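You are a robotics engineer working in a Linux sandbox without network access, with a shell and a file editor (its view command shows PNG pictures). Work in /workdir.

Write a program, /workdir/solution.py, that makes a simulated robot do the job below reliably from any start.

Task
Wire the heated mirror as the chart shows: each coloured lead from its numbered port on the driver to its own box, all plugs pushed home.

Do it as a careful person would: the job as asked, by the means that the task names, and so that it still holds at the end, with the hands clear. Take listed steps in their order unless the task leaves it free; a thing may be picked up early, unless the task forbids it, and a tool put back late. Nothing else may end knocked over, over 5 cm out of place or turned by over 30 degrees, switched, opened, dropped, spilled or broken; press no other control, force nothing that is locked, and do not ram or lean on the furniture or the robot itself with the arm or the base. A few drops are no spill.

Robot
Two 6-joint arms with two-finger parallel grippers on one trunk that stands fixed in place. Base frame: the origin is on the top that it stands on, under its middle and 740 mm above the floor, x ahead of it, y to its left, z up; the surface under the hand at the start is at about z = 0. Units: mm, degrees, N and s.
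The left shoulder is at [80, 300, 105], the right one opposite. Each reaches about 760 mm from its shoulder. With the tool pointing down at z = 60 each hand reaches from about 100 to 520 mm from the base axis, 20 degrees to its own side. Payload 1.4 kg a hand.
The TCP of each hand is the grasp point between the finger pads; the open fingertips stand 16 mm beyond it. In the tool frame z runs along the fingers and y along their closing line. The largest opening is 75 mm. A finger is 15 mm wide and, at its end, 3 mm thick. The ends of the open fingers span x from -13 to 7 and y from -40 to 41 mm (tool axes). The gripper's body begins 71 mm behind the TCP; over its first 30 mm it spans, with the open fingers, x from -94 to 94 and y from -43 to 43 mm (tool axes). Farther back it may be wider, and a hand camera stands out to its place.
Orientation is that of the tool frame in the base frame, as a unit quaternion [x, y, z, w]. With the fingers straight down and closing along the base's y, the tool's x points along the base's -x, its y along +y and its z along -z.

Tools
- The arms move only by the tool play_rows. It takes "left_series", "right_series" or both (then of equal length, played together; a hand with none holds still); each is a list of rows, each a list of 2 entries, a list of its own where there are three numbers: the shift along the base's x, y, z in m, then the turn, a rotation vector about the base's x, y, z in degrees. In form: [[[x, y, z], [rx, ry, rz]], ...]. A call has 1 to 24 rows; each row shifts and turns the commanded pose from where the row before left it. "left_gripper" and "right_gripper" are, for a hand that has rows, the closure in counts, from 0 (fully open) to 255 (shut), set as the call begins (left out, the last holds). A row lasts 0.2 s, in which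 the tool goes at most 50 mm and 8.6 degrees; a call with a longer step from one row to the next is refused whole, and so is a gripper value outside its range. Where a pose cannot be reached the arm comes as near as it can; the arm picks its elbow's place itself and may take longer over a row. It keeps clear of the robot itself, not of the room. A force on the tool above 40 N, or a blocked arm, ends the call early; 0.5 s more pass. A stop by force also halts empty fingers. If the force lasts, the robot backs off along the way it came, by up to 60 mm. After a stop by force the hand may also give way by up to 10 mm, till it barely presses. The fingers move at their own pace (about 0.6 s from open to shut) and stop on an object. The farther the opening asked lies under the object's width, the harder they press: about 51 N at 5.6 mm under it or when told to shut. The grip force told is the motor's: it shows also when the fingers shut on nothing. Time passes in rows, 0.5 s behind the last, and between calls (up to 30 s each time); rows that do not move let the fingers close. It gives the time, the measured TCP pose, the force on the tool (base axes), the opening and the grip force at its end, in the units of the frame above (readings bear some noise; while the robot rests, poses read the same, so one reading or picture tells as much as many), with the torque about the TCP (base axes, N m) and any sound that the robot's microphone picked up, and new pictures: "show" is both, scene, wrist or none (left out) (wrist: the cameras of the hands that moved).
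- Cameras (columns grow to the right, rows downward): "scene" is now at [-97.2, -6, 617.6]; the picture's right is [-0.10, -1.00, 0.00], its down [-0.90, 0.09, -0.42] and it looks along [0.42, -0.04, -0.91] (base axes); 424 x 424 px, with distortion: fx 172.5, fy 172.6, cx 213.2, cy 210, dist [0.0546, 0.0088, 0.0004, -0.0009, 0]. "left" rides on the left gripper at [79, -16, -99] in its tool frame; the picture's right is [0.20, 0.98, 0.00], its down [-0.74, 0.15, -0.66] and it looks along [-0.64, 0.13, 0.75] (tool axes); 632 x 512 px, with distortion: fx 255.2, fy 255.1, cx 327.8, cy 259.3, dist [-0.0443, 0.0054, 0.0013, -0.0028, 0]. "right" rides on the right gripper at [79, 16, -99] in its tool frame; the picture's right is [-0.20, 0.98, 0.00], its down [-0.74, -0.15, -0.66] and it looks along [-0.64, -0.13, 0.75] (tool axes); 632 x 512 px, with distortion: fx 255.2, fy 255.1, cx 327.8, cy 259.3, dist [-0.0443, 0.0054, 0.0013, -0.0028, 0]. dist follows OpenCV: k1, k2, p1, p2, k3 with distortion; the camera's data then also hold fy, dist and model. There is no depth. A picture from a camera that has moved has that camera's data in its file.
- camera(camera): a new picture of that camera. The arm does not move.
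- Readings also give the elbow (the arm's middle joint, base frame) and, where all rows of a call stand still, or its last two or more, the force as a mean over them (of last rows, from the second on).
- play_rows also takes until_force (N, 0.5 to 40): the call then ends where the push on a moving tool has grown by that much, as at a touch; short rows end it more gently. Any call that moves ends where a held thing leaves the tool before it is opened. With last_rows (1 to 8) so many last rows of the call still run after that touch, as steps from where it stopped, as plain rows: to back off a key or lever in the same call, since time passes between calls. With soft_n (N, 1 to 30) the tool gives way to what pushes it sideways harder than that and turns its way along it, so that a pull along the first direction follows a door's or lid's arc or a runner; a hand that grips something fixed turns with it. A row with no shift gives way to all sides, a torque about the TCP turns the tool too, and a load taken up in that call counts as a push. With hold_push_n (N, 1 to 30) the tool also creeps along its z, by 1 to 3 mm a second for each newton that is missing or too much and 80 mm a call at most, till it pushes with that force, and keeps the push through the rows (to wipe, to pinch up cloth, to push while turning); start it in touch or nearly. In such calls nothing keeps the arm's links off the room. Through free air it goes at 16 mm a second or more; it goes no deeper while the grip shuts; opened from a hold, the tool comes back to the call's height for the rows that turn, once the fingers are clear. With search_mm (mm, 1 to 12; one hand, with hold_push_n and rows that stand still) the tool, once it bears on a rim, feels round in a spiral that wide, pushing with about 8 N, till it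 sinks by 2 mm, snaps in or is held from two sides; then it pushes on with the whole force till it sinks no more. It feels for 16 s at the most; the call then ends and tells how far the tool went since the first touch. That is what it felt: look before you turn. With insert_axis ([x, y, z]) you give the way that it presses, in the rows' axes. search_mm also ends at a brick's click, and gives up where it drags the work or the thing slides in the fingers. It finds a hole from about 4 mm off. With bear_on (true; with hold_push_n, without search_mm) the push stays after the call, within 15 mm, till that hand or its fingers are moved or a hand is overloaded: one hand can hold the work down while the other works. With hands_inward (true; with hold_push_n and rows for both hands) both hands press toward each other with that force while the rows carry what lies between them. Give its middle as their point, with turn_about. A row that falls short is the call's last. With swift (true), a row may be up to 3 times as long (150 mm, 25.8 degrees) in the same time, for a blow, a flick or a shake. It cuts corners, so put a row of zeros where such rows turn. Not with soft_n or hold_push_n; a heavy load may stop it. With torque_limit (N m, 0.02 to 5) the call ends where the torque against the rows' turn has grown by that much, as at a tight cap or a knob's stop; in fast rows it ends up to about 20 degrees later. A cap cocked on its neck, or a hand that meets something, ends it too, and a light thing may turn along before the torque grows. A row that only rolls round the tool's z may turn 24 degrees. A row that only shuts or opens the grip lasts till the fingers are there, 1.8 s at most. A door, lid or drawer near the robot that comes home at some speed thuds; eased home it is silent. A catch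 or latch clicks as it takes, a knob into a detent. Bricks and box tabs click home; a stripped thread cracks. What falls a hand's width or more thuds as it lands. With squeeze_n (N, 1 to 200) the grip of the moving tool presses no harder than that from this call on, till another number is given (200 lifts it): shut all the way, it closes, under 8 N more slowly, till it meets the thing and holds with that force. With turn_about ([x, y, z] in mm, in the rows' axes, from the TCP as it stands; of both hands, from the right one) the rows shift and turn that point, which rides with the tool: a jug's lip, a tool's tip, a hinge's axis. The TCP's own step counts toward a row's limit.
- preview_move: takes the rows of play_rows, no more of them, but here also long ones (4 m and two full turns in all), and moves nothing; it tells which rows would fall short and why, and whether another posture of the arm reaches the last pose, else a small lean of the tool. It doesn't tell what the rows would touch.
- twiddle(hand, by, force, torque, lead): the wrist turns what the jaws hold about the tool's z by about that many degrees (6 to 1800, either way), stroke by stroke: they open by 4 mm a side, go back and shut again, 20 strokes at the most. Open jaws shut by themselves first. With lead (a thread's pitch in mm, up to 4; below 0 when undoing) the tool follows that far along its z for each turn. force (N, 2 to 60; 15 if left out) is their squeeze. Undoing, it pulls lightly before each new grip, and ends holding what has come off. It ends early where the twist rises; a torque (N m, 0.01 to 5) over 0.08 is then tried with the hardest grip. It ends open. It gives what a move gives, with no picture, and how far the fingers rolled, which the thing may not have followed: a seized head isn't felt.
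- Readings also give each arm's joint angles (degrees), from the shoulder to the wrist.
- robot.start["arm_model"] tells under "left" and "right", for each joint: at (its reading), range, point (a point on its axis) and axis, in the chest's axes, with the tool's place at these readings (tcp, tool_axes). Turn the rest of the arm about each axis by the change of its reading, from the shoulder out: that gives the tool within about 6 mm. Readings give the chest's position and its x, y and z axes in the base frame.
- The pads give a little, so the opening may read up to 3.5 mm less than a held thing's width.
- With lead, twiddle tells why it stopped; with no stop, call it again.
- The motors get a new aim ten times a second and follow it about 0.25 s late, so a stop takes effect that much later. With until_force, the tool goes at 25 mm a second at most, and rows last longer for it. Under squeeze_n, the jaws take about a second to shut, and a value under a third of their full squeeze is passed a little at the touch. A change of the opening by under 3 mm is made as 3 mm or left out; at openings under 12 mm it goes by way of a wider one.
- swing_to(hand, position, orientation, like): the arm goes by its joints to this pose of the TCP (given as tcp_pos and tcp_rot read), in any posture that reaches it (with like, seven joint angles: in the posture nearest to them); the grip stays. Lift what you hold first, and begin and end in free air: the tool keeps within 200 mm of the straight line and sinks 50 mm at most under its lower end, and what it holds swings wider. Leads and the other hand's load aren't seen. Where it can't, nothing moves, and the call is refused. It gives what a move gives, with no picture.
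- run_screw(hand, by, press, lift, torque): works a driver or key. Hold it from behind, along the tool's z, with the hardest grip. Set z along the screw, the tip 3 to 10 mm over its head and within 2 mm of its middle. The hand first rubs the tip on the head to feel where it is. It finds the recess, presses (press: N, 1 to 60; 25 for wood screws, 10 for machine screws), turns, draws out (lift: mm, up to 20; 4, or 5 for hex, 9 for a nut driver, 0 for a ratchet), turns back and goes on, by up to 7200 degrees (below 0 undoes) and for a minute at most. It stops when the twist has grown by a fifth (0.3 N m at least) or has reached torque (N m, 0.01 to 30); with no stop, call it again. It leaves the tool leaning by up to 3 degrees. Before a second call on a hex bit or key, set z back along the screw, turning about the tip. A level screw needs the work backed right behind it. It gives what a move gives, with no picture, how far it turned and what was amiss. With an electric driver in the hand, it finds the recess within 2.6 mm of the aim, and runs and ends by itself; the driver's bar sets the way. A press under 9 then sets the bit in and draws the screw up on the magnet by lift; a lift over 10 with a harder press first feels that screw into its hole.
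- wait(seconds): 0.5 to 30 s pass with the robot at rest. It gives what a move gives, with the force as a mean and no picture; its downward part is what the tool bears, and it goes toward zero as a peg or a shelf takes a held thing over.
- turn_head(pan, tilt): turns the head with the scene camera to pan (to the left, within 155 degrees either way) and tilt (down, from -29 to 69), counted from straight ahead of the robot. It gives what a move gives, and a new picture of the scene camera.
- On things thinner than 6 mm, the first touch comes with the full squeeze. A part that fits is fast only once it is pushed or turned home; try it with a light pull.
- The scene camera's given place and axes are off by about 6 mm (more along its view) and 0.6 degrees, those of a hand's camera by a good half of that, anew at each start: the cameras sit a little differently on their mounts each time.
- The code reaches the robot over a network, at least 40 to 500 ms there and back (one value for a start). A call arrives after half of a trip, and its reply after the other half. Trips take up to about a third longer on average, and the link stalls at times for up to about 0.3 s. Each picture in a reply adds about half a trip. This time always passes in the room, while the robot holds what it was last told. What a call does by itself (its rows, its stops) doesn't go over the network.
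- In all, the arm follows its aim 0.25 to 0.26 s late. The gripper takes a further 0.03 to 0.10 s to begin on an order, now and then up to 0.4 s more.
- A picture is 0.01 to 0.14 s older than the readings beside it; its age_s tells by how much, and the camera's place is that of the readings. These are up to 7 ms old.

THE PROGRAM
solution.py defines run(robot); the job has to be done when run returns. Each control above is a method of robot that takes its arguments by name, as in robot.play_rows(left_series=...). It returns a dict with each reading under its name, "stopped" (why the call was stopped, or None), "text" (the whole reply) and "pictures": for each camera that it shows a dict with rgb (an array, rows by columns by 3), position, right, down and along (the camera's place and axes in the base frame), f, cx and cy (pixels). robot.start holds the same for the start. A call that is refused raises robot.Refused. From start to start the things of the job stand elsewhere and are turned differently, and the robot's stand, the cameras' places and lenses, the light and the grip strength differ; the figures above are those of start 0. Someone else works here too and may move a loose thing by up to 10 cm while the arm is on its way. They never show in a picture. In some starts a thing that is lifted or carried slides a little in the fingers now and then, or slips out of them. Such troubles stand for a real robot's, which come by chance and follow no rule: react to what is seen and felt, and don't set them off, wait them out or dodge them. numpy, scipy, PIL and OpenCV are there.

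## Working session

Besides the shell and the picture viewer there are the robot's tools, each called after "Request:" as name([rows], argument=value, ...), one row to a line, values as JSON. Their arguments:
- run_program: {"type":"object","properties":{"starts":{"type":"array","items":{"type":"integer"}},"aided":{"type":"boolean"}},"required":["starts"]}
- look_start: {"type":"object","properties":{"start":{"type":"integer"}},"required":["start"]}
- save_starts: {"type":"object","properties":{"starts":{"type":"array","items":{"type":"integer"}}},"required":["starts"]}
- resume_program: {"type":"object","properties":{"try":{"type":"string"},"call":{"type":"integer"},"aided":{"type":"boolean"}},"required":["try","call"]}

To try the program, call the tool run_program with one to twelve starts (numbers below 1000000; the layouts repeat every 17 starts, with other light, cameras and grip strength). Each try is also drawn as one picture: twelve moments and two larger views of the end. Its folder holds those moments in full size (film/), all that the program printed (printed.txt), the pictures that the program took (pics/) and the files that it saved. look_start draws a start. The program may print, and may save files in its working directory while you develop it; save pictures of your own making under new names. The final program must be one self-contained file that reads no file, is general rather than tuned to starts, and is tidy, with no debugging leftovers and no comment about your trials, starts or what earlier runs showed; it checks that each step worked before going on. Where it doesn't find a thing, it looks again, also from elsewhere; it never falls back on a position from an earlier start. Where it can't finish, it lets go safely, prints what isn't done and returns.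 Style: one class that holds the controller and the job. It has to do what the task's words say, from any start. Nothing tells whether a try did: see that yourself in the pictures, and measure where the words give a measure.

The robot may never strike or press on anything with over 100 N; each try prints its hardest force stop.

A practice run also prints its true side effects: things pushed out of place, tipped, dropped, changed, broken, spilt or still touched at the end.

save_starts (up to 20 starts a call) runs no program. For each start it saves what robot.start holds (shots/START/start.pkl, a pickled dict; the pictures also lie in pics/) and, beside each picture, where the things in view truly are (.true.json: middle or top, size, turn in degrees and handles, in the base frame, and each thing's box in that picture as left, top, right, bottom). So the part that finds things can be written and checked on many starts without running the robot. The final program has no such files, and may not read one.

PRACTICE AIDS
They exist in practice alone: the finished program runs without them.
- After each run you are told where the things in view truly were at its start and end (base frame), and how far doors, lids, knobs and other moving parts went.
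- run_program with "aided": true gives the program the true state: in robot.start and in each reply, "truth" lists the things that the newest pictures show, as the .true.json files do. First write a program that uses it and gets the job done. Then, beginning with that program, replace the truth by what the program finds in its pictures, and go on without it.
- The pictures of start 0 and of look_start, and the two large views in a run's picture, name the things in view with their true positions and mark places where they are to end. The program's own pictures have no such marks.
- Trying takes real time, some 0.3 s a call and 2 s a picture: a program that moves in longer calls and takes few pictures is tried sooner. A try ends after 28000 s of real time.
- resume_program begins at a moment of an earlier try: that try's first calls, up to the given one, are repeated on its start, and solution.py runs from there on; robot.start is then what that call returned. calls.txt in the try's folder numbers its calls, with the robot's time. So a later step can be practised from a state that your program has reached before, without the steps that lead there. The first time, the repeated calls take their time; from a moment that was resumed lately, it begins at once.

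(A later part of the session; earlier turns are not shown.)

View /workdir/v/a.png

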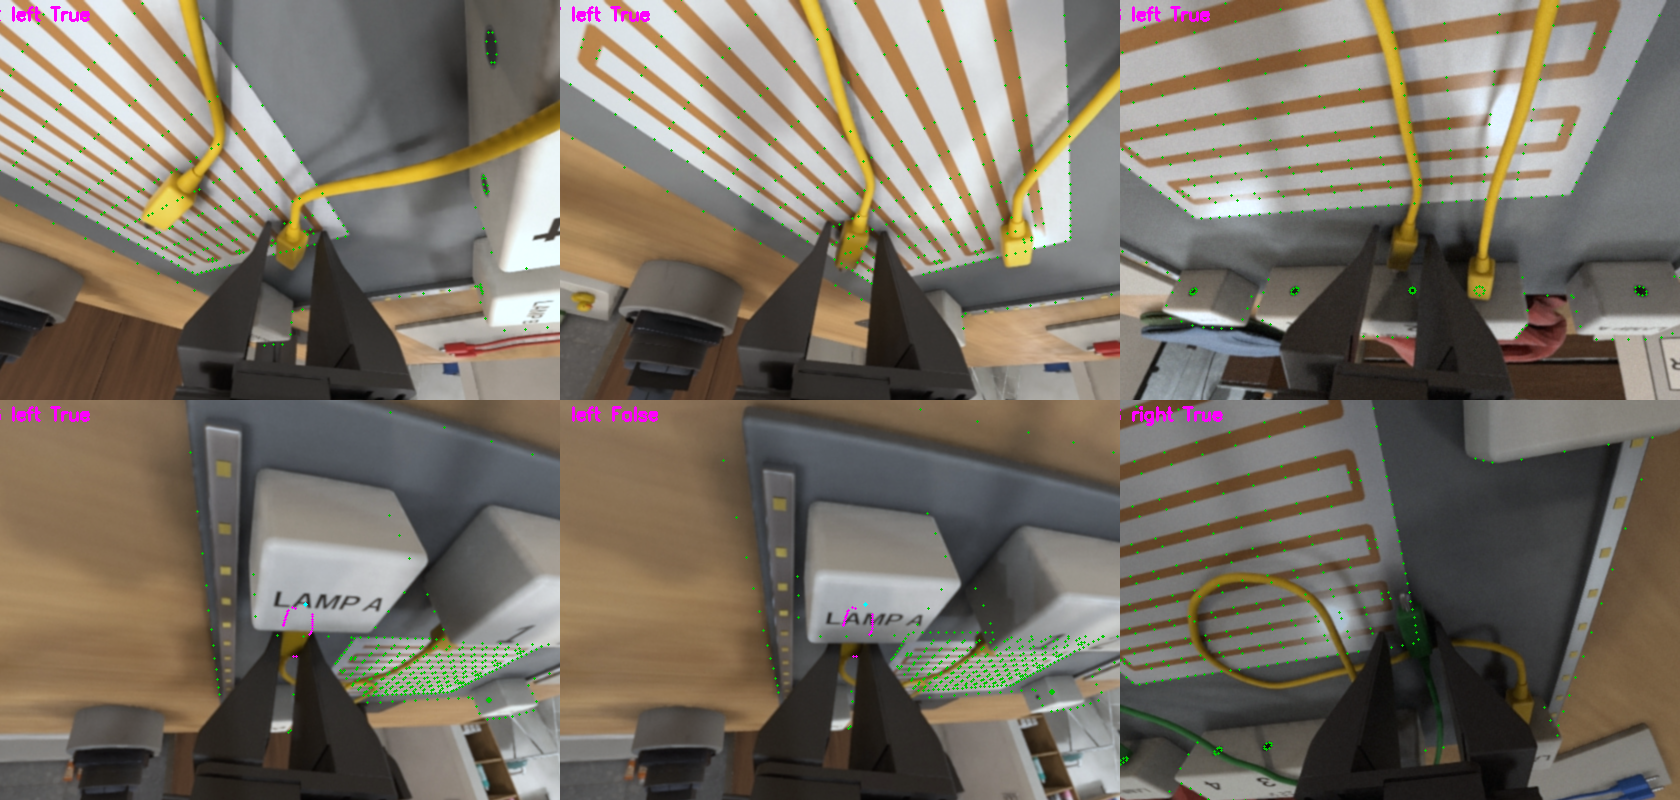

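```bash
cd /workdir; wc -l part_a.py part_b.py dev.py; cat part_a.py
```

```text
  584 part_a.py
  684 part_b.py
   76 dev.py
 1344 total
"""Wires the heated mirror as its chart shows.

Each plug is carried onto the mirror, laid down and taken again until a hand holds it the right way round
for its socket. The hand's camera then measures the mirror and the held plug and steers the pin into the hole.
Units: mm, degrees, N. Poses are 4 x 4 matrices.
"""
from itertools import product
from types import SimpleNamespace

import cv2
import numpy as np
from numpy.linalg import inv, norm
from scipy.optimize import linear_sum_assignment
from scipy.sparse.csgraph import connected_components, dijkstra
from scipy.spatial import ConvexHull, cKDTree
from scipy.spatial.transform import Rotation

# The mirror in its own frame: origin on the table under its middle, x toward the driver, z up.
GLASS_Z = 12.0
GLASS_HALF = (139.0, 199.0)
PAD = (-110.0, 20.0, 100.0)
TRACE_FIRST, TRACE_PITCH, TRACE_WIDTH, TRACE_TURN = 6.7, 12.97, 3.75, 87.85
BOXES = np.array([[[77.8, -90, GLASS_Z], [123.5, 90, 53]],
                  [[80, 132, GLASS_Z], [116, 178, 53]], [[80, -178, GLASS_Z], [116, -132, 53]],
                  [[-107, 129.5, GLASS_Z], [-63, 179, 53]], [[-107, -179, GLASS_Z], [-63, -129.5, 53]]])
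SOCKET_Z = 33.0
# Mouth (x, y), heading of a pin going in, radius of the hole.
SOCKETS = {'1': (77.8, 63, 0, 2.9), '2': (77.8, 21, 0, 2.0), '3': (77.8, -21, 0, 2.9), '4': (77.8, -63, 0, 2.9),
           'LAMP A': (80, 155, 0, 2.9), 'LAMP B': (80, -155, 0, 2.9),
           'HEATER': (-85, 129.5, 90, 2.9), 'SENSOR': (-85, -129.5, -90, 2.0)}

# A plug in its own frame: origin in the middle of its body, x along the pin.
BODY = np.array([14.0, 6.5, 6.5])
PIN_LENGTH = {'yellow': 9.5, 'red': 9.5, 'green': 9.5, 'blue': 13.5}
COLOURS = tuple(PIN_LENGTH)


def frame(rotation=None, place=(0, 0, 0)):
    pose = np.eye(4)
    if rotation is not None:
        pose[:3, :3] = rotation
    pose[:3, 3] = place
    return pose


def shifted(x=0.0, y=0.0, z=0.0):
    return frame(None, (x, y, z))


def turned(x=0.0, y=0.0, z=0.0):
    """The turn with this rotation vector."""
    return frame(cv2.Rodrigues(np.radians([x, y, z]).astype(float))[0])


def flat_pose(x, y, z, heading):
    return shifted(x, y, z) @ turned(z=heading)


def turn_of(pose):
    return Rotation.from_matrix(pose[:3, :3]).as_rotvec(degrees=True)


def heading_of(vector):
    return np.degrees(np.arctan2(vector[1], vector[0]))


def wrapped(angle):
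    return (angle + 180) % 360 - 180


def moved(pose, points):
    return np.asarray(points, float) @ pose[:3, :3].T + pose[:3, 3]


def socket_pose(name):
    x, y, heading, _ = SOCKETS[name]
    return flat_pose(x, y, SOCKET_Z, heading)


def box_corners(low, high):
    return np.array(list(product(*zip(low, high))), float)


def hidden(solids, points, eye):
    """Which points the convex solids, each given by its faces' equations, hide from eye."""
    covered = np.zeros(len(points), bool)
    for faces in solids:
        outside, rate = points @ faces[:, :3].T + faces[:, 3], (eye - points) @ faces[:, :3].T
        crossing = -outside / np.where(np.abs(rate) < 1e-9, 1e-9, rate)
        enter, leave = np.where(rate < 0, crossing, 0).max(1), np.where(rate < 0, 1, crossing).min(1)
        covered |= leave > np.maximum(enter, 0)
    return covered


# ---------------------------------------------------------------- arms

SIDES = {'left': 1, 'right': -1}
UPPER_ARM, FOREARM, FOREARM_BEND, WRIST_LINK = 264.0, 252.2, 13.76, 74.0
WRIST_TO_TCP = np.array([44.0, 0.0, 166.2])
JOINT_STIFFNESS = np.array([70.0, 70, 70, 11.5, 11.5, 11.5])  # N m per radian
JOINT_LIMITS = np.array([[-130, -80, 35, -88, -80, -118], [130, 110, 170, 88, 80, 118]])


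def arm_base(hand):
    return np.array([60.0, 300.0 * SIDES[hand], 105.0])


def tool_pose(hand, joints):
    heading, shoulder, elbow, pitch, swing, roll = joints
    return (flat_pose(*arm_base(hand), heading) @ shifted(20) @ turned(y=shoulder) @ shifted(z=UPPER_ARM)
            @ turned(y=elbow - FOREARM_BEND) @ shifted(z=FOREARM) @ turned(y=pitch + FOREARM_BEND - 90)
            @ shifted(WRIST_LINK) @ turned(z=swing) @ turned(x=-roll) @ turned(y=90) @ shifted(*WRIST_TO_TCP))


def joints_for(hand, poses):
    """The inverse of tool_pose, for one pose or a stack of them."""
    axes = np.moveaxis(poses[..., :3, :3], (-2, -1), (0, 1))
    x, y, z = np.moveaxis(poses[..., :3, 3] - poses[..., :3, :3] @ WRIST_TO_TCP - arm_base(hand), -1, 0)
    heading = np.arctan2(y, x)
    out = np.cos(heading) * axes[0] + np.sin(heading) * axes[1]
    across = np.cos(heading) * axes[1] - np.sin(heading) * axes[0]
    swing, dip = np.arcsin(np.clip(across[2], -1, 1)), np.arctan2(-axes[2, 2], out[2])
    along = np.cos(dip) * out[1] - np.sin(dip) * axes[2, 1]
    roll = np.arctan2(-np.sin(dip) * out[1] - np.cos(dip) * axes[2, 1],
                      np.cos(swing) * across[1] - np.sin(swing) * along)
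    reach, rise = np.hypot(x, y) - 20 - WRIST_LINK * np.cos(dip), z + WRIST_LINK * np.sin(dip)
    span = np.hypot(reach, rise)
    lift = np.arccos(np.clip((UPPER_ARM ** 2 + span ** 2 - FOREARM ** 2) / (2 * UPPER_ARM * span), -1, 1))
    bend = np.arccos(np.clip((span ** 2 - UPPER_ARM ** 2 - FOREARM ** 2) / (2 * UPPER_ARM * FOREARM), -1, 1))
    shoulder, elbow = np.arctan2(reach, rise) - lift, bend + np.radians(FOREARM_BEND)
    return np.degrees(np.stack([heading, shoulder, elbow, dip - shoulder - elbow + np.pi / 2, swing, roll], -1))


def loaded(hand, joints, point, force):
    """The joints' aims at which the soft arm stays as it is and puts a pure force on a point of the tool."""
    places = np.array([moved(tool_pose(hand, joints + step), point) for step in np.r_[np.zeros((1, 6)), np.eye(6) / 10]])
    torques = (places[1:] - places[0]) / np.radians(0.1) @ force / 1000
    return joints + np.degrees(torques / JOINT_STIFFNESS)


def room_in(joints):
    """How many degrees each joint keeps from its limits."""
    return np.minimum(joints - JOINT_LIMITS[0], JOINT_LIMITS[1] - joints)


def arm_balls(hand, joints):
    """Centres and radii of balls that enclose the hand and the forearm."""
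    balls = np.array([(0, 0, 0, 20), (-10, 0, -45, 40), (-30, 0, -95, 60), (70, 0, -100, 40), (-44, 0, -170, 50),
                      (-44, 0, -240, 45)], float)
    balls[:, :3] = moved(tool_pose(hand, joints), balls[:, :3])
    elbow = moved(flat_pose(*arm_base(hand), joints[0]) @ shifted(20) @ turned(y=joints[1]), (0, 0, UPPER_ARM))
    return np.r_[balls, np.linspace(balls[-1], [*elbow, 55], 4)[1:]]


# ---------------------------------------------------------------- pictures

def make_view(picture):
    """A picture with its lens and its read pose, white-balanced."""
    rgb = cv2.GaussianBlur(picture['rgb'].astype(np.float32), (0, 0), 0.6) + 4
    some = rgb[::4, ::4].reshape(-1, 3)
    some = some[(some[:, 1] > 70) & (some.max(1) < 245)]
    chroma = np.log(some / some[:, 1:2])
    grey = np.array([0.08, 0, -0.12])
    for width in (0.16, 0.1):
        near = norm(chroma - grey, axis=1) < width
        if near.sum() > 200:
            grey = np.median(chroma[near], axis=0)
    axes = Rotation.from_matrix(np.array([picture['right'], picture['down'], picture['along']]).T).as_matrix()
    return SimpleNamespace(rgb=rgb / np.exp(grey).astype(np.float32), pose=frame(axes, picture['position']),
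                           f=np.array([picture['f'], picture.get('fy', picture['f'])]),
                           c=np.array([picture['cx'], picture['cy']]),
                           dist=np.array(picture.get('dist', np.zeros(5)), float), masks={}, blinds=[])


def project(view, points):
    """Pixels of points given in the camera's frame."""
    depth = np.maximum(points[..., 2], 1e-3)
    x, y = points[..., 0] / depth, points[..., 1] / depth
    r = np.minimum(x * x + y * y, 5)
    k1, k2, p1, p2, k3 = view.dist
    gain = 1 + r * (k1 + r * (k2 + r * k3))
    bent = [x * gain + 2 * p1 * x * y + p2 * (r + 2 * x * x), y * gain + p1 * (r + 2 * y * y) + 2 * p2 * x * y]
    return np.clip(np.stack(bent, -1) * view.f + view.c, -3000, 3000)


def rays_of(view, camera, pixels):
    matrix = np.array([[view.f[0], 0, view.c[0]], [0, view.f[1], view.c[1]], [0, 0, 1]])
    flat = cv2.undistortPoints(np.array(pixels, float).reshape(-1, 1, 2), matrix, view.dist).reshape(-1, 2)
    return np.c_[flat, np.ones(len(flat))] @ camera[:3, :3].T


def on_plane(view, camera, pixels, height):
    """Where the rays of these pixels meet a level plane; nan for rays that do not go down."""
    rays = rays_of(view, camera, pixels)
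    drop = np.where(rays[:, 2] < -0.15, rays[:, 2], np.nan)
    return camera[:3, 3] + rays * ((height - camera[2, 3]) / drop)[:, None]


def sample(image, pixels, outside=0.0):
    pixels = np.asarray(pixels, np.float32)
    grid = pixels if pixels.ndim == 3 else pixels[None]
    values = cv2.remap(image, grid[..., 0], grid[..., 1], cv2.INTER_LINEAR, borderValue=(outside,) * 3)
    return values if pixels.ndim == 3 else values[0]


def colour_mask(view, colour):
    """How much each pixel has a lead's colour, 0 to 1. Grey, wood and copper give 0."""
    if colour not in view.masks:
        a, b = np.log(view.rgb[..., 0] / view.rgb[..., 1]), np.log(view.rgb[..., 2] / view.rgb[..., 1])
        off_wood = 0.8 * a + 0.6 * b
        amount = {'red': np.minimum(off_wood / 0.7, (0.35 - b) / 0.2),
                  'green': np.minimum(-a / 0.55, (0.15 - b) / 0.45),
                  'yellow': np.minimum(-off_wood / 0.38, (a + 0.25) / 0.25),
                  'blue': np.minimum(b / 0.45, (0.1 - a) / 0.35)}[colour]
        lit = np.clip((view.rgb.max(2) - 22) / 20, 0, 1)
        view.masks[colour] = np.clip((amount - 0.15) / 0.7, 0, 1) * lit
    return view.masks[colour]


def colour_strength(view, colour):
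    """A lead's colour as a linear mix of the channels, so that its edges lie true whatever is behind them."""
    mix = {'red': (0.46, -1, 0.54), 'blue': (-0.4, -0.6, 1)}.get(colour, (-0.46, 1, -0.54))
    return np.maximum(view.rgb @ np.array(mix, np.float32), 0)


# ---------------------------------------------------------------- fitting outlines to pictures
# An outline has a row for each edge sample: point, direction of the edge, direction in which the image
# rises across it, and the image's channel.

def edge_samples(start, end, rising, channel, count):
    start, end = np.array(start, float), np.array(end, float)
    along = (end - start) / norm(end - start)
    return [[*(start + part * (end - start)), *along, *rising, channel] for part in (np.arange(count) + 0.5) / count]


def rounded_box_outline(low, high, fillet, eye, spacing):
    """The silhouette of a box with rounded edges as seen from eye."""
    low, high = np.array(low) + fillet, np.array(high) - fillet
    parts = []
    for axis in range(3):
        first, second = (axis + 1) % 3, (axis + 2) % 3
        count = int(np.ceil((high[axis] - low[axis]) / spacing))
        for a, b in ((-1, -1), (-1, 1), (1, -1), (1, 1)):
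            points = np.zeros((count, 3))
            points[:, axis] = low[axis] + (np.arange(count) + 0.5) / count * (high[axis] - low[axis])
            points[:, first], points[:, second] = (high if a > 0 else low)[first], (high if b > 0 else low)[second]
            out = np.zeros(3)
            out[first], out[second] = eye[second] - points[0, second], points[0, first] - eye[first]
            out *= np.sign(out[first] * a + out[second] * b) / (norm(out) + 1e-9)
            if min(out[first] * a, out[second] * b) > 0:
                parts.append(np.c_[points + fillet * out, np.tile([*np.eye(3)[axis], *-out, 0], (count, 1))])
    return np.concatenate(parts) if parts else np.zeros((0, 10))


def find_edges(view, image, outline, pose, reach):
    """Seeks each sample's edge within reach pixels. Gives the points, their pixels, normals and weights."""
    seen = moved(pose, outline[:, :3])
< truncated lines 282-339 >
...1), (-4.3, 0, 14.1), (2.1, 0, 14.8),
                           (6.1, 2.5, 12.9), (6.4, 4.6, 0), (6.5, 6.8, -13), (6.9, 13.6, -30)])
FINGER_WAIST = [(-29, 0.2, -13), (-29, 7.5, -13), (10, 0.2, -13), (10, 7.5, -13)]
FINGER_PARTS = [np.array(FINGER_WAIST + [(-6, 0.2, 16.5), (-6, 3, 16.5), (6.5, 0.2, 16), (6.5, 3, 16)]),
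                np.array(FINGER_WAIST + [(-50, 0.2, -60), (-50, 27, -60), (12, 0.2, -60), (12, 27, -60)])]
GRIPPER_BODY = box_corners((-200, -46, -200), (12, 46, -64))
FINGERTIP = np.array([-1.0, 0.0, 16.0])


def gripper_solids(tool, gap):
    parts = [(part + [0, gap / 2, 0]) * [1, side, 1] for part in FINGER_PARTS for side in (1, -1)]
    return [ConvexHull(moved(tool, part)).equations for part in parts + [GRIPPER_BODY]]


def fit_fingers(view, guess, gap):
    """Fits the tool's pose in its camera's frame to the open fingers."""
    rows = []
    for side in (1, -1):
        points = (FINGER_OUTLINE + [0, gap / 2, 0]) * [1, side, 1]
        risings = [(-1, -side, 0.3)] * 3 + [(0, 0, 1)] + [(0, side, 0.2)] * 4
        for start, end, rising, count in zip(points, points[1:], risings, (10, 10, 5, 3, 3, 8, 6, 10)):
            rows += edge_samples(start, end, rising, 0, count)
    image, doubt = 0.7 * np.log(view.rgb.max(2) + 10), np.array([4, 4, 4, 0.35, 0.35, 0.35])
    fits = [fit_outline(view, image, np.array(rows), guess @ shifted(*offset), (9, 6, 4, 3, 2), doubt, guess)
            for offset in np.r_[np.zeros((1, 3)), 4 * np.eye(3), -4 * np.eye(3)]]
    return max(fits, key=lambda fit: fit.good)


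# ---------------------------------------------------------------- the mirror

def mirror_markings():
    """The pad's border and traces, the holes and the glass's rim. Channel 0 is brightness, 1 is orangeness."""
    near, far, half = PAD
    z, w = GLASS_Z, TRACE_WIDTH / 2
    rows = edge_samples((far, -half, z), (far, half, z), (-1, 0, 0), 0, 30)
    rows += edge_samples((near, -half, z), (near, half, z), (1, 0, 0), 0, 30)
    for side in (1, -1):
        rows += edge_samples((near, side * half, z), (far, side * half, z), (0, -side, 0), 0, 26)
        rim_x, rim_y = side * GLASS_HALF[0], side * GLASS_HALF[1]
        rows += edge_samples((rim_x, -190, z), (rim_x, 190, z), (side, 0, 0), 1, 20)
        rows += edge_samples((-130, rim_y, z + 2), (130, rim_y, z + 2), (0, side, 0), 1, 14)
        for index in range(9):
            x = TRACE_FIRST - index * TRACE_PITCH
            rows += edge_samples((x + side * w, -82, z), (x + side * w, 82, z), (-side, 0, 0), 1, 12)
            y = TRACE_TURN * (1 if index % 2 else -1) + side * w
            if index < 8:
                rows += edge_samples((x - 3, y, z), (x - TRACE_PITCH + 3, y, z), (0, -side, 0), 1, 2)
    for name, (_, _, _, radius) in SOCKETS.items():
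        pose = socket_pose(name)
        for angle in np.arange(8) * np.pi / 4:
            out = pose[:3, :3] @ [0, np.cos(angle), np.sin(angle)]
            rows.append([*(pose[:3, 3] + radius * out), *np.cross(pose[:3, 0], out), *out, 0])
    return np.array(rows)


MARKINGS = mirror_markings()
BOX_SOLIDS = [ConvexHull(box_corners(low + 1.2, high - 1.2)).equations for low, high in BOXES]


def mirror_outline(view, pose):
    eye = inv(pose)[:3, 3]
    boxes = np.concatenate([rounded_box_outline(low - [0, 0, 8], high, 3.0, eye, 12) for low, high in BOXES])
    outline = np.r_[MARKINGS, boxes[boxes[:, 2] > GLASS_Z + 3]]
    points = outline[:, :3]
    return outline[~hidden(BOX_SOLIDS, points, eye) & ~hidden(view.blinds, moved(pose, points), np.zeros(3))]


def mirror_image(view):
    red, blue = view.rgb[..., 0], view.rgb[..., 2]
    return np.dstack([np.log(view.rgb.mean(2) + 4), 2.5 * (red - blue) / (red + blue + 8)])


def fit_mirror(view, guess, spread):
    """Fits the mirror's pose in the camera's frame, sought up to spread mm round the guess."""
    image, outline, doubt = mirror_image(view), mirror_outline(view, guess), np.array([25, 25, 15, 5, 5, 5])
    offsets = np.arange(-spread, spread + 0.1, 6.5)
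    starts = [guess @ shifted(x, y) for x in offsets for y in offsets]
    rough = [fit_outline(view, image, outline[::2], start, (8, 5, 3), doubt) for start in starts]
    starts = [guess] + [fit.pose for fit in sorted(rough, key=lambda fit: -fit.good)[:3]]
    fits = [fit_outline(view, image, outline, start, (6, 4, 3, 2), doubt) for start in starts]
    pose = max(fits, key=lambda fit: fit.good).pose
    return fit_outline(view, image, mirror_outline(view, pose), pose, (2, 1.5), doubt)


def spot_mirror(view):
    """The mirror's rough pose in the base frame, from a wide picture, and how well it matches, up to 1."""
    step = 5.0
    x, y = np.meshgrid(np.arange(-150, 760, step), np.arange(-760, 760, step), indexing='ij')
    rgb = sample(view.rgb, project(view, moved(inv(view.pose), np.dstack([x, y, np.full_like(x, GLASS_Z + 5)]))), 90)
    wood = np.clip((rgb[..., 0] - rgb[..., 2]) / (0.25 * (rgb[..., 0] + rgb[..., 2])), 0, 1)
    light = rgb.mean(2) / np.median(rgb.mean(2)[wood > 0.7])
    seen = np.dstack([wood, np.clip(light, 0.6, 1.3) * (1 - wood) + wood]).astype(np.float32)
    offsets = np.arange(-280, 281, step)
    grid = np.dstack([*np.meshgrid(offsets, offsets, indexing='ij'), np.zeros((len(offsets),) * 2)])
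    best = (0.0, None)
    for heading in range(-60, 61, 3):
        u, v, _ = np.moveaxis(moved(turned(z=-heading), grid), -1, 0)
        glass = (np.abs(u) < GLASS_HALF[0]) & (np.abs(v) < GLASS_HALF[1])
        white = (u > PAD[0]) & (u < PAD[1]) & (np.abs(v) < PAD[2])
        for low, high in BOXES:
            white |= (u > low[0]) & (u < high[0] + 20) & (v > low[1]) & (v < high[1])
        near = (np.abs(u) < GLASS_HALF[0] + 30) & (np.abs(v) < GLASS_HALF[1] + 30)
        template = np.dstack([~glass, np.where(white, 1.3, np.where(glass, 0.6, 1.0))]).astype(np.float32)
        template = (template - template[near].mean(0)) * near[..., None]
        match = cv2.matchTemplate(seen, template, cv2.TM_CCORR) / (template ** 2).sum()
        _, score, _, (column, row) = cv2.minMaxLoc(match)
        if score > best[0]:
            best = (score, np.array([x[row, 0] + 280, y[0, column] + 280, heading]))
    return best[1], best[0]


# ---------------------------------------------------------------- plugs

BODY_CORNERS = box_corners(0.4 - BODY, BODY - 0.4)
ROUND = np.array([[0, np.cos(angle), np.sin(angle)] for angle in np.arange(8) * np.pi / 4])


def taper(start, end, start_radius, end_radius):
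    return np.r_[ROUND * start_radius + [start, 0, 0], ROUND * end_radius + [end, 0, 0]]


TAIL = taper(-BODY[0], -BODY[0] - 20, 3.6, 1.9)


def covered(view, pose, solid, pixels, margin):
    """Which pixels lie within margin of a convex solid's picture."""
    hull = cv2.convexHull(project(view, moved(pose, solid)).astype(np.float32))
    return np.array([cv2.pointPolygonTest(hull, (float(u), float(v)), True) > -margin for u, v in pixels], bool)


def plug_outline(view, pose, colour):
    """The silhouette of a plug's body but for what its tail, its pin or the gripper covers."""
    outline = rounded_box_outline(0.45 - BODY, BODY - 0.45, 1.2, inv(pose)[:3, 3], 1.5)
    pixels = project(view, moved(pose, outline[:, :3]))
    unseen = covered(view, pose, TAIL, pixels, 1.0) | hidden(view.blinds, moved(pose, outline[:, :3]), np.zeros(3))
    if inv(pose)[0, 3] > BODY[0]:
        unseen |= covered(view, pose, taper(BODY[0], BODY[0] + PIN_LENGTH[colour], 2.7, 2.7), pixels, 1.0)
    return outline[~unseen]


def fit_plug(view, colour, guess, doubt, reaches=(5, 4, 3, 2, 1.5)):
    """Fits a plug's pose in the camera's frame."""
    strength = colour_strength(view, colour)
    level = np.median(sample(strength, project(view, moved(guess, BODY_CORNERS * 0.4))))
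    image = 0.4 * np.minimum(strength / max(level, 12), 1.5)
    doubt = np.array(doubt, float)
    rough = fit_outline(view, image, plug_outline(view, guess, colour), guess, reaches[:-2], doubt).pose
    return fit_outline(view, image, plug_outline(view, rough, colour), rough, reaches[-2:], doubt, guess)


def plug_likeness(view, colour, pose, slack):
    """How well a plug's shape at this pose matches the colour mask, and the best shift of it in pixels."""
    solids = [project(view, moved(pose, solid)) for solid in (BODY_CORNERS, TAIL)]
    pin = project(view, moved(pose, taper(BODY[0] + 2, BODY[0] + 12, 3, 3)))
    low = np.floor(np.concatenate(solids + [pin]).min(0)) - 4
    size = (np.ceil(np.concatenate(solids + [pin]).max(0)) + 4 - low).astype(int)
    if size.max() > 260:
        return -1.0, np.zeros(2)

    def drawn(points):
        corners = cv2.convexHull(np.round((points - low) * 8).astype(np.int32))
        return cv2.fillConvexPoly(np.zeros(size[::-1], np.uint8), corners, 255, cv2.LINE_8, 3) > 0

    body, tail = drawn(solids[0]), drawn(solids[1])
    shape = body | tail
    rim = (cv2.dilate(body.astype(np.uint8), np.ones((7, 7))) > 0) | drawn(pin)
    template = (shape - 0.6 * (rim & ~shape)).astype(np.float32)
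    patch = cv2.warpAffine(colour_mask(view, colour), np.array([[1, 0, slack - low[0]], [0, 1, slack - low[1]]]),
                           tuple(int(side) + 2 * slack for side in size))
    match = cv2.matchTemplate(patch, template, cv2.TM_CCORR)
    _, best, _, place = cv2.minMaxLoc(match)
    return (2 * best - shape.sum()) / body.sum(), np.array(place) - slack


def find_plugs(view, camera, colour, floor, most=4):
    """The plugs of a colour that lie in view, best first. camera and the poses are in a level frame in which
    floor(point) gives the height of the ground and how far that may be off."""
    mask = colour_mask(view, colour)
    depth = cv2.GaussianBlur(cv2.distanceTransform((mask > 0.5).astype(np.uint8), cv2.DIST_L2, 5), (0, 0), 1.0)
    rows, columns = np.nonzero((depth >= cv2.dilate(depth, np.ones((5, 5)))) & (depth > 1.8))
    if not len(rows):
        return []
    peaks = np.c_[columns, rows].astype(float)
    places = on_plane(view, camera, peaks, GLASS_Z + 4)
    distances = norm(places - camera[:3, 3], axis=1)
    radii = depth[rows, columns] * moved(inv(camera), places)[:, 2] / view.f[0]
    order = [i for i in np.argsort(distances - 20 * radii) if 3.6 < radii[i] < 14 and distances[i] < 480]
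    plugs, tried = [], []
    for index in order:
        if len(tried) >= 3 * most or any(norm(places[index] - other) < 12 for other in tried):
            continue
        tried.append(places[index])
        ground, ground_doubt = floor(places[index])
        height = ground + BODY[2]
        place = on_plane(view, camera, peaks[index], height)[0]
        slack = int(2 + 7 * view.f[0] / distances[index])
        tries = [(*plug_likeness(view, colour, inv(camera) @ flat_pose(*place, heading), slack), heading)
                 for heading in range(0, 360, 12)]
        likeness, offset, heading = max(tries, key=lambda item: item[0])
        if likeness < 0.05:
            continue
        guess = inv(camera) @ flat_pose(*on_plane(view, camera, peaks[index] + offset, height)[0], heading)
        fit = fit_plug(view, colour, guess, (8, 8, ground_doubt, ground_doubt, 1.5 * ground_doubt, 15))
        likeness = plug_likeness(view, colour, fit.pose, 1)[0]
        if fit.share > 0.5 and likeness > 0.4:
            plugs.append(SimpleNamespace(pose=camera @ fit.pose, share=fit.share, likeness=likeness))
    plugs.sort(key=lambda plug: -plug.share - plug.likeness)
    return [plug for i, plug in enumerate(plugs)
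            if all(norm(plug.pose[:3, 3] - other.pose[:3, 3]) > 12 for other in plugs[:i])][:most]


def spot_plugs(view, colour):
    """Rough places of small blobs of a colour within the arms' reach, from a wide picture, best first."""
    mask = colour_mask(view, colour)
    blobs = cv2.GaussianBlur(mask, (0, 0), 1.3) - 1.5 * cv2.GaussianBlur(mask, (0, 0), 6)
    rows, columns = np.nonzero((blobs >= cv2.dilate(blobs, np.ones((5, 5)))) & (blobs > 0.08))
    order = np.argsort(-blobs[rows, columns])
    places = on_plane(view, view.pose, np.c_[columns, rows][order], 15) if len(order) else []
    return [place[:2] for place in places if -50 < place[0] < 470 and abs(place[1]) < 850]


# ---------------------------------------------------------------- the chart
# It is drawn as a map of the mirror. Where the lines meet its labels, in port spacings to the right and down:

CHART_LABELS = {'LAMP A': (-3.8, 0), '1': (-1.5, 0), '2': (-0.5, 0), '3': (0.5, 0), '4': (1.5, 0), 'LAMP B': (3.8, 0),
                'HEATER': (-2.9, 4.3), 'SENSOR': (2.9, 4.3)}
LINE_TINTS = {'yellow': (0.24, -0.97), 'red': (1.0, 0.0), 'green': (-0.77, -0.64), 'blue': (-0.45, 0.89)}


def drawn_lines(view, colour):
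    """The two end pixels of each thin line of a colour on a white ground, longest first."""
    ground = cv2.medianBlur(np.clip(view.rgb, 0, 255).astype(np.uint8), 11).astype(np.float32) + 1
    white = (ground.min(2) > 0.8 * ground.max(2)) & (ground.min(2) > 60)
    tint = cv2.GaussianBlur(np.log(view.rgb / ground), (0, 0), 0.7)
    tint, shade = tint[..., ::2] - tint[..., 1:2], -tint.min(2)
    amount = tint @ np.array(LINE_TINTS[colour])
    drawn = (amount > 0.05) & (amount > 0.85 * norm(tint, axis=2)) & (shade > 0.08) & (amount > 0.25 * shade)
    points = np.argwhere(drawn & white)[:, ::-1]
    if len(points) < 12:
        return []
    tree = cKDTree(points)
    graph = tree.sparse_distance_matrix(tree, 9.0).tocsr()
    _, labels = connected_components(graph)
    lines = []
    for label in np.nonzero(np.bincount(labels) >= 20)[0]:
        ends = [np.argmax(labels == label)]
        for _ in range(2):
            lengths = np.where(labels == label, dijkstra(graph, indices=ends[-1]), 0)
            ends.append(lengths.argmax())
        lines.append((amount[points[labels == label, 1], points[labels == label, 0]].sum(), points[ends[1:]]))
    return [ends for _, ends in sorted(lines, key=lambda line: -line[0])[:5]]


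def read_chart(view):
    """Each colour's port and box, or None if no four lines in the picture fit the chart's labels."""
    names = list(CHART_LABELS)
    anchors = np.c_[list(CHART_LABELS.values()), np.ones(8)]
    best, wiring = 0.22, None
    for lines in product(*(drawn_lines(view, colour) for colour in COLOURS)):
        rays = rays_of(view, view.pose, np.concatenate(lines))
        ends = -rays[:, 1:] / (rays @ [0.95, 0, -0.3])[:, None]
        order = np.argsort(ends[:, 1])
        order = np.r_[sorted(order[:6], key=lambda i: ends[i, 0]), sorted(order[6:], key=lambda i: ends[i, 0])]
        mapping = np.linalg.lstsq(np.c_[ends[order], np.ones(8)], anchors, rcond=None)[0]
        miss = np.sqrt(((np.c_[ends[order], np.ones(8)] @ mapping - anchors) ** 2).sum(1).mean())
        joined = {colour: sorted(names[i] for i in np.nonzero(order // 2 == index)[0])
                  for index, colour in enumerate(COLOURS)}
        if miss < best and all(port.isdigit() and not box.isdigit() for port, box in joined.values()):
            best, wiring = miss, joined
    return wiring
```

```bash
cd /workdir; sed -n 250,315p part_a.py
```

```text
            if min(out[first] * a, out[second] * b) > 0:
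                parts.append(np.c_[points + fillet * out, np.tile([*np.eye(3)[axis], *-out, 0], (count, 1))])
    return np.concatenate(parts) if parts else np.zeros((0, 10))


def find_edges(view, image, outline, pose, reach):
    """Seeks each sample's edge within reach pixels. Gives the points, their pixels, normals and weights."""
    seen = moved(pose, outline[:, :3])
    pixels = project(view, seen)
    along = project(view, seen + outline[:, 3:6] @ pose[:3, :3].T) - pixels
    rising = project(view, seen + outline[:, 6:9] @ pose[:3, :3].T) - pixels
    normals = along[:, ::-1] * [-1, 1] / (norm(along, axis=1)[:, None] + 1e-9)
    spread = (normals * rising).sum(1)
    inside = ((pixels > 4) & (pixels < np.array(image.shape[1::-1]) - 5)).all(1)
    use = inside & (seen[:, 2] > 30) & (np.abs(spread) > 0.12)
    if not use.any():
        return np.zeros((0, 3)), np.zeros((0, 2)), np.zeros((0, 2)), np.zeros(0)
    pixels, normals = pixels[use], normals[use] * np.sign(spread[use])[:, None]
    steps = np.arange(-reach - 1.5, reach + 1.6, 0.5)
    rows = np.arange(len(pixels))
    profile = sample(image, pixels[:, None] + steps[None, :, None] * normals[:, None])
    if profile.ndim == 3:
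        profile = profile[rows, :, outline[use, 9].astype(int)]
    slope = profile[:, 4:] - profile[:, :-4]
    before, middle, after, steps = slope[:, :-2], slope[:, 1:-1], slope[:, 2:], steps[3:-3]
    peaks = np.where((middle >= before) & (middle > after), middle, 0)
    best = (np.minimum(peaks, 0.3) * np.exp(-0.5 * (steps / reach) ** 2)).argmax(1)
    a, b, c = before[rows, best], middle[rows, best], after[rows, best]
    offset = steps[best] + 0.5 * np.clip(0.5 * (a - c) / np.minimum(a - 2 * b + c, -1e-6), -1, 1)
    weights = np.clip((peaks[rows, best] - 0.04) / 0.12, 0, 1)
    return outline[use, :3], pixels + offset[:, None] * normals, normals, weights


def fit_outline(view, image, outline, pose, reaches, doubt, anchor=None):
    """Moves a thing's pose in the camera's frame till its outline lies on the image's edges.

    doubt is how far (three shifts, three turns, in the thing's axes) it may lie from anchor.
    Gives the pose, its covariance, the number of samples that fit and their share of those in view.
    """
    anchor = pose if anchor is None else anchor
    stiffness = 1 / np.r_[doubt[:3], np.radians(doubt[3:])] ** 2
    for reach in reaches:
        points, pixels, normals, weights = find_edges(view, image, outline, pose, reach)
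        if len(points) < 6:
            return SimpleNamespace(pose=pose, covariance=np.diag(1 / stiffness), good=0.0, share=0.0)
        for _ in range(2):
            seen = moved(pose, points)
            miss = ((project(view, seen) - pixels) * normals).sum(1)
            scaled = normals * view.f / seen[:, 2:]
            pull = np.c_[scaled, -(scaled * seen[:, :2]).sum(1) / seen[:, 2]] @ pose[:3, :3]
            jacobian = np.c_[pull, np.cross(points, pull)]
            trust = weights / (1 + (miss / (0.5 * reach)) ** 2) ** 2 / (0.35 * reach) ** 2
            off = inv(anchor) @ pose
            off = np.r_[off[:3, 3], cv2.Rodrigues(off[:3, :3])[0].ravel()]
            step = -np.linalg.solve(jacobian.T @ (jacobian * trust[:, None]) + np.diag(stiffness),
                                    jacobian.T @ (trust * miss) + stiffness * off)
            pose = pose @ frame(cv2.Rodrigues(step[3:])[0], step[:3])
    fitting = weights * np.exp(-0.5 * miss ** 2)
    return SimpleNamespace(pose=pose, covariance=inv(jacobian.T @ (jacobian * fitting[:, None]) + np.diag(stiffness)),
                           good=fitting.sum(), share=fitting.sum() / max(len(points), 12))


# ---------------------------------------------------------------- the gripper
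# A finger in the tool's frame, with y counted outward from its pad.

FINGER_OUTLINE = np.array([(-29.8, 0.6, -15), (-17.1, -0.2, 0), (-7.4, 0, 11), (-4.3, 0, 14.1), (2.1, 0, 14.8),
```

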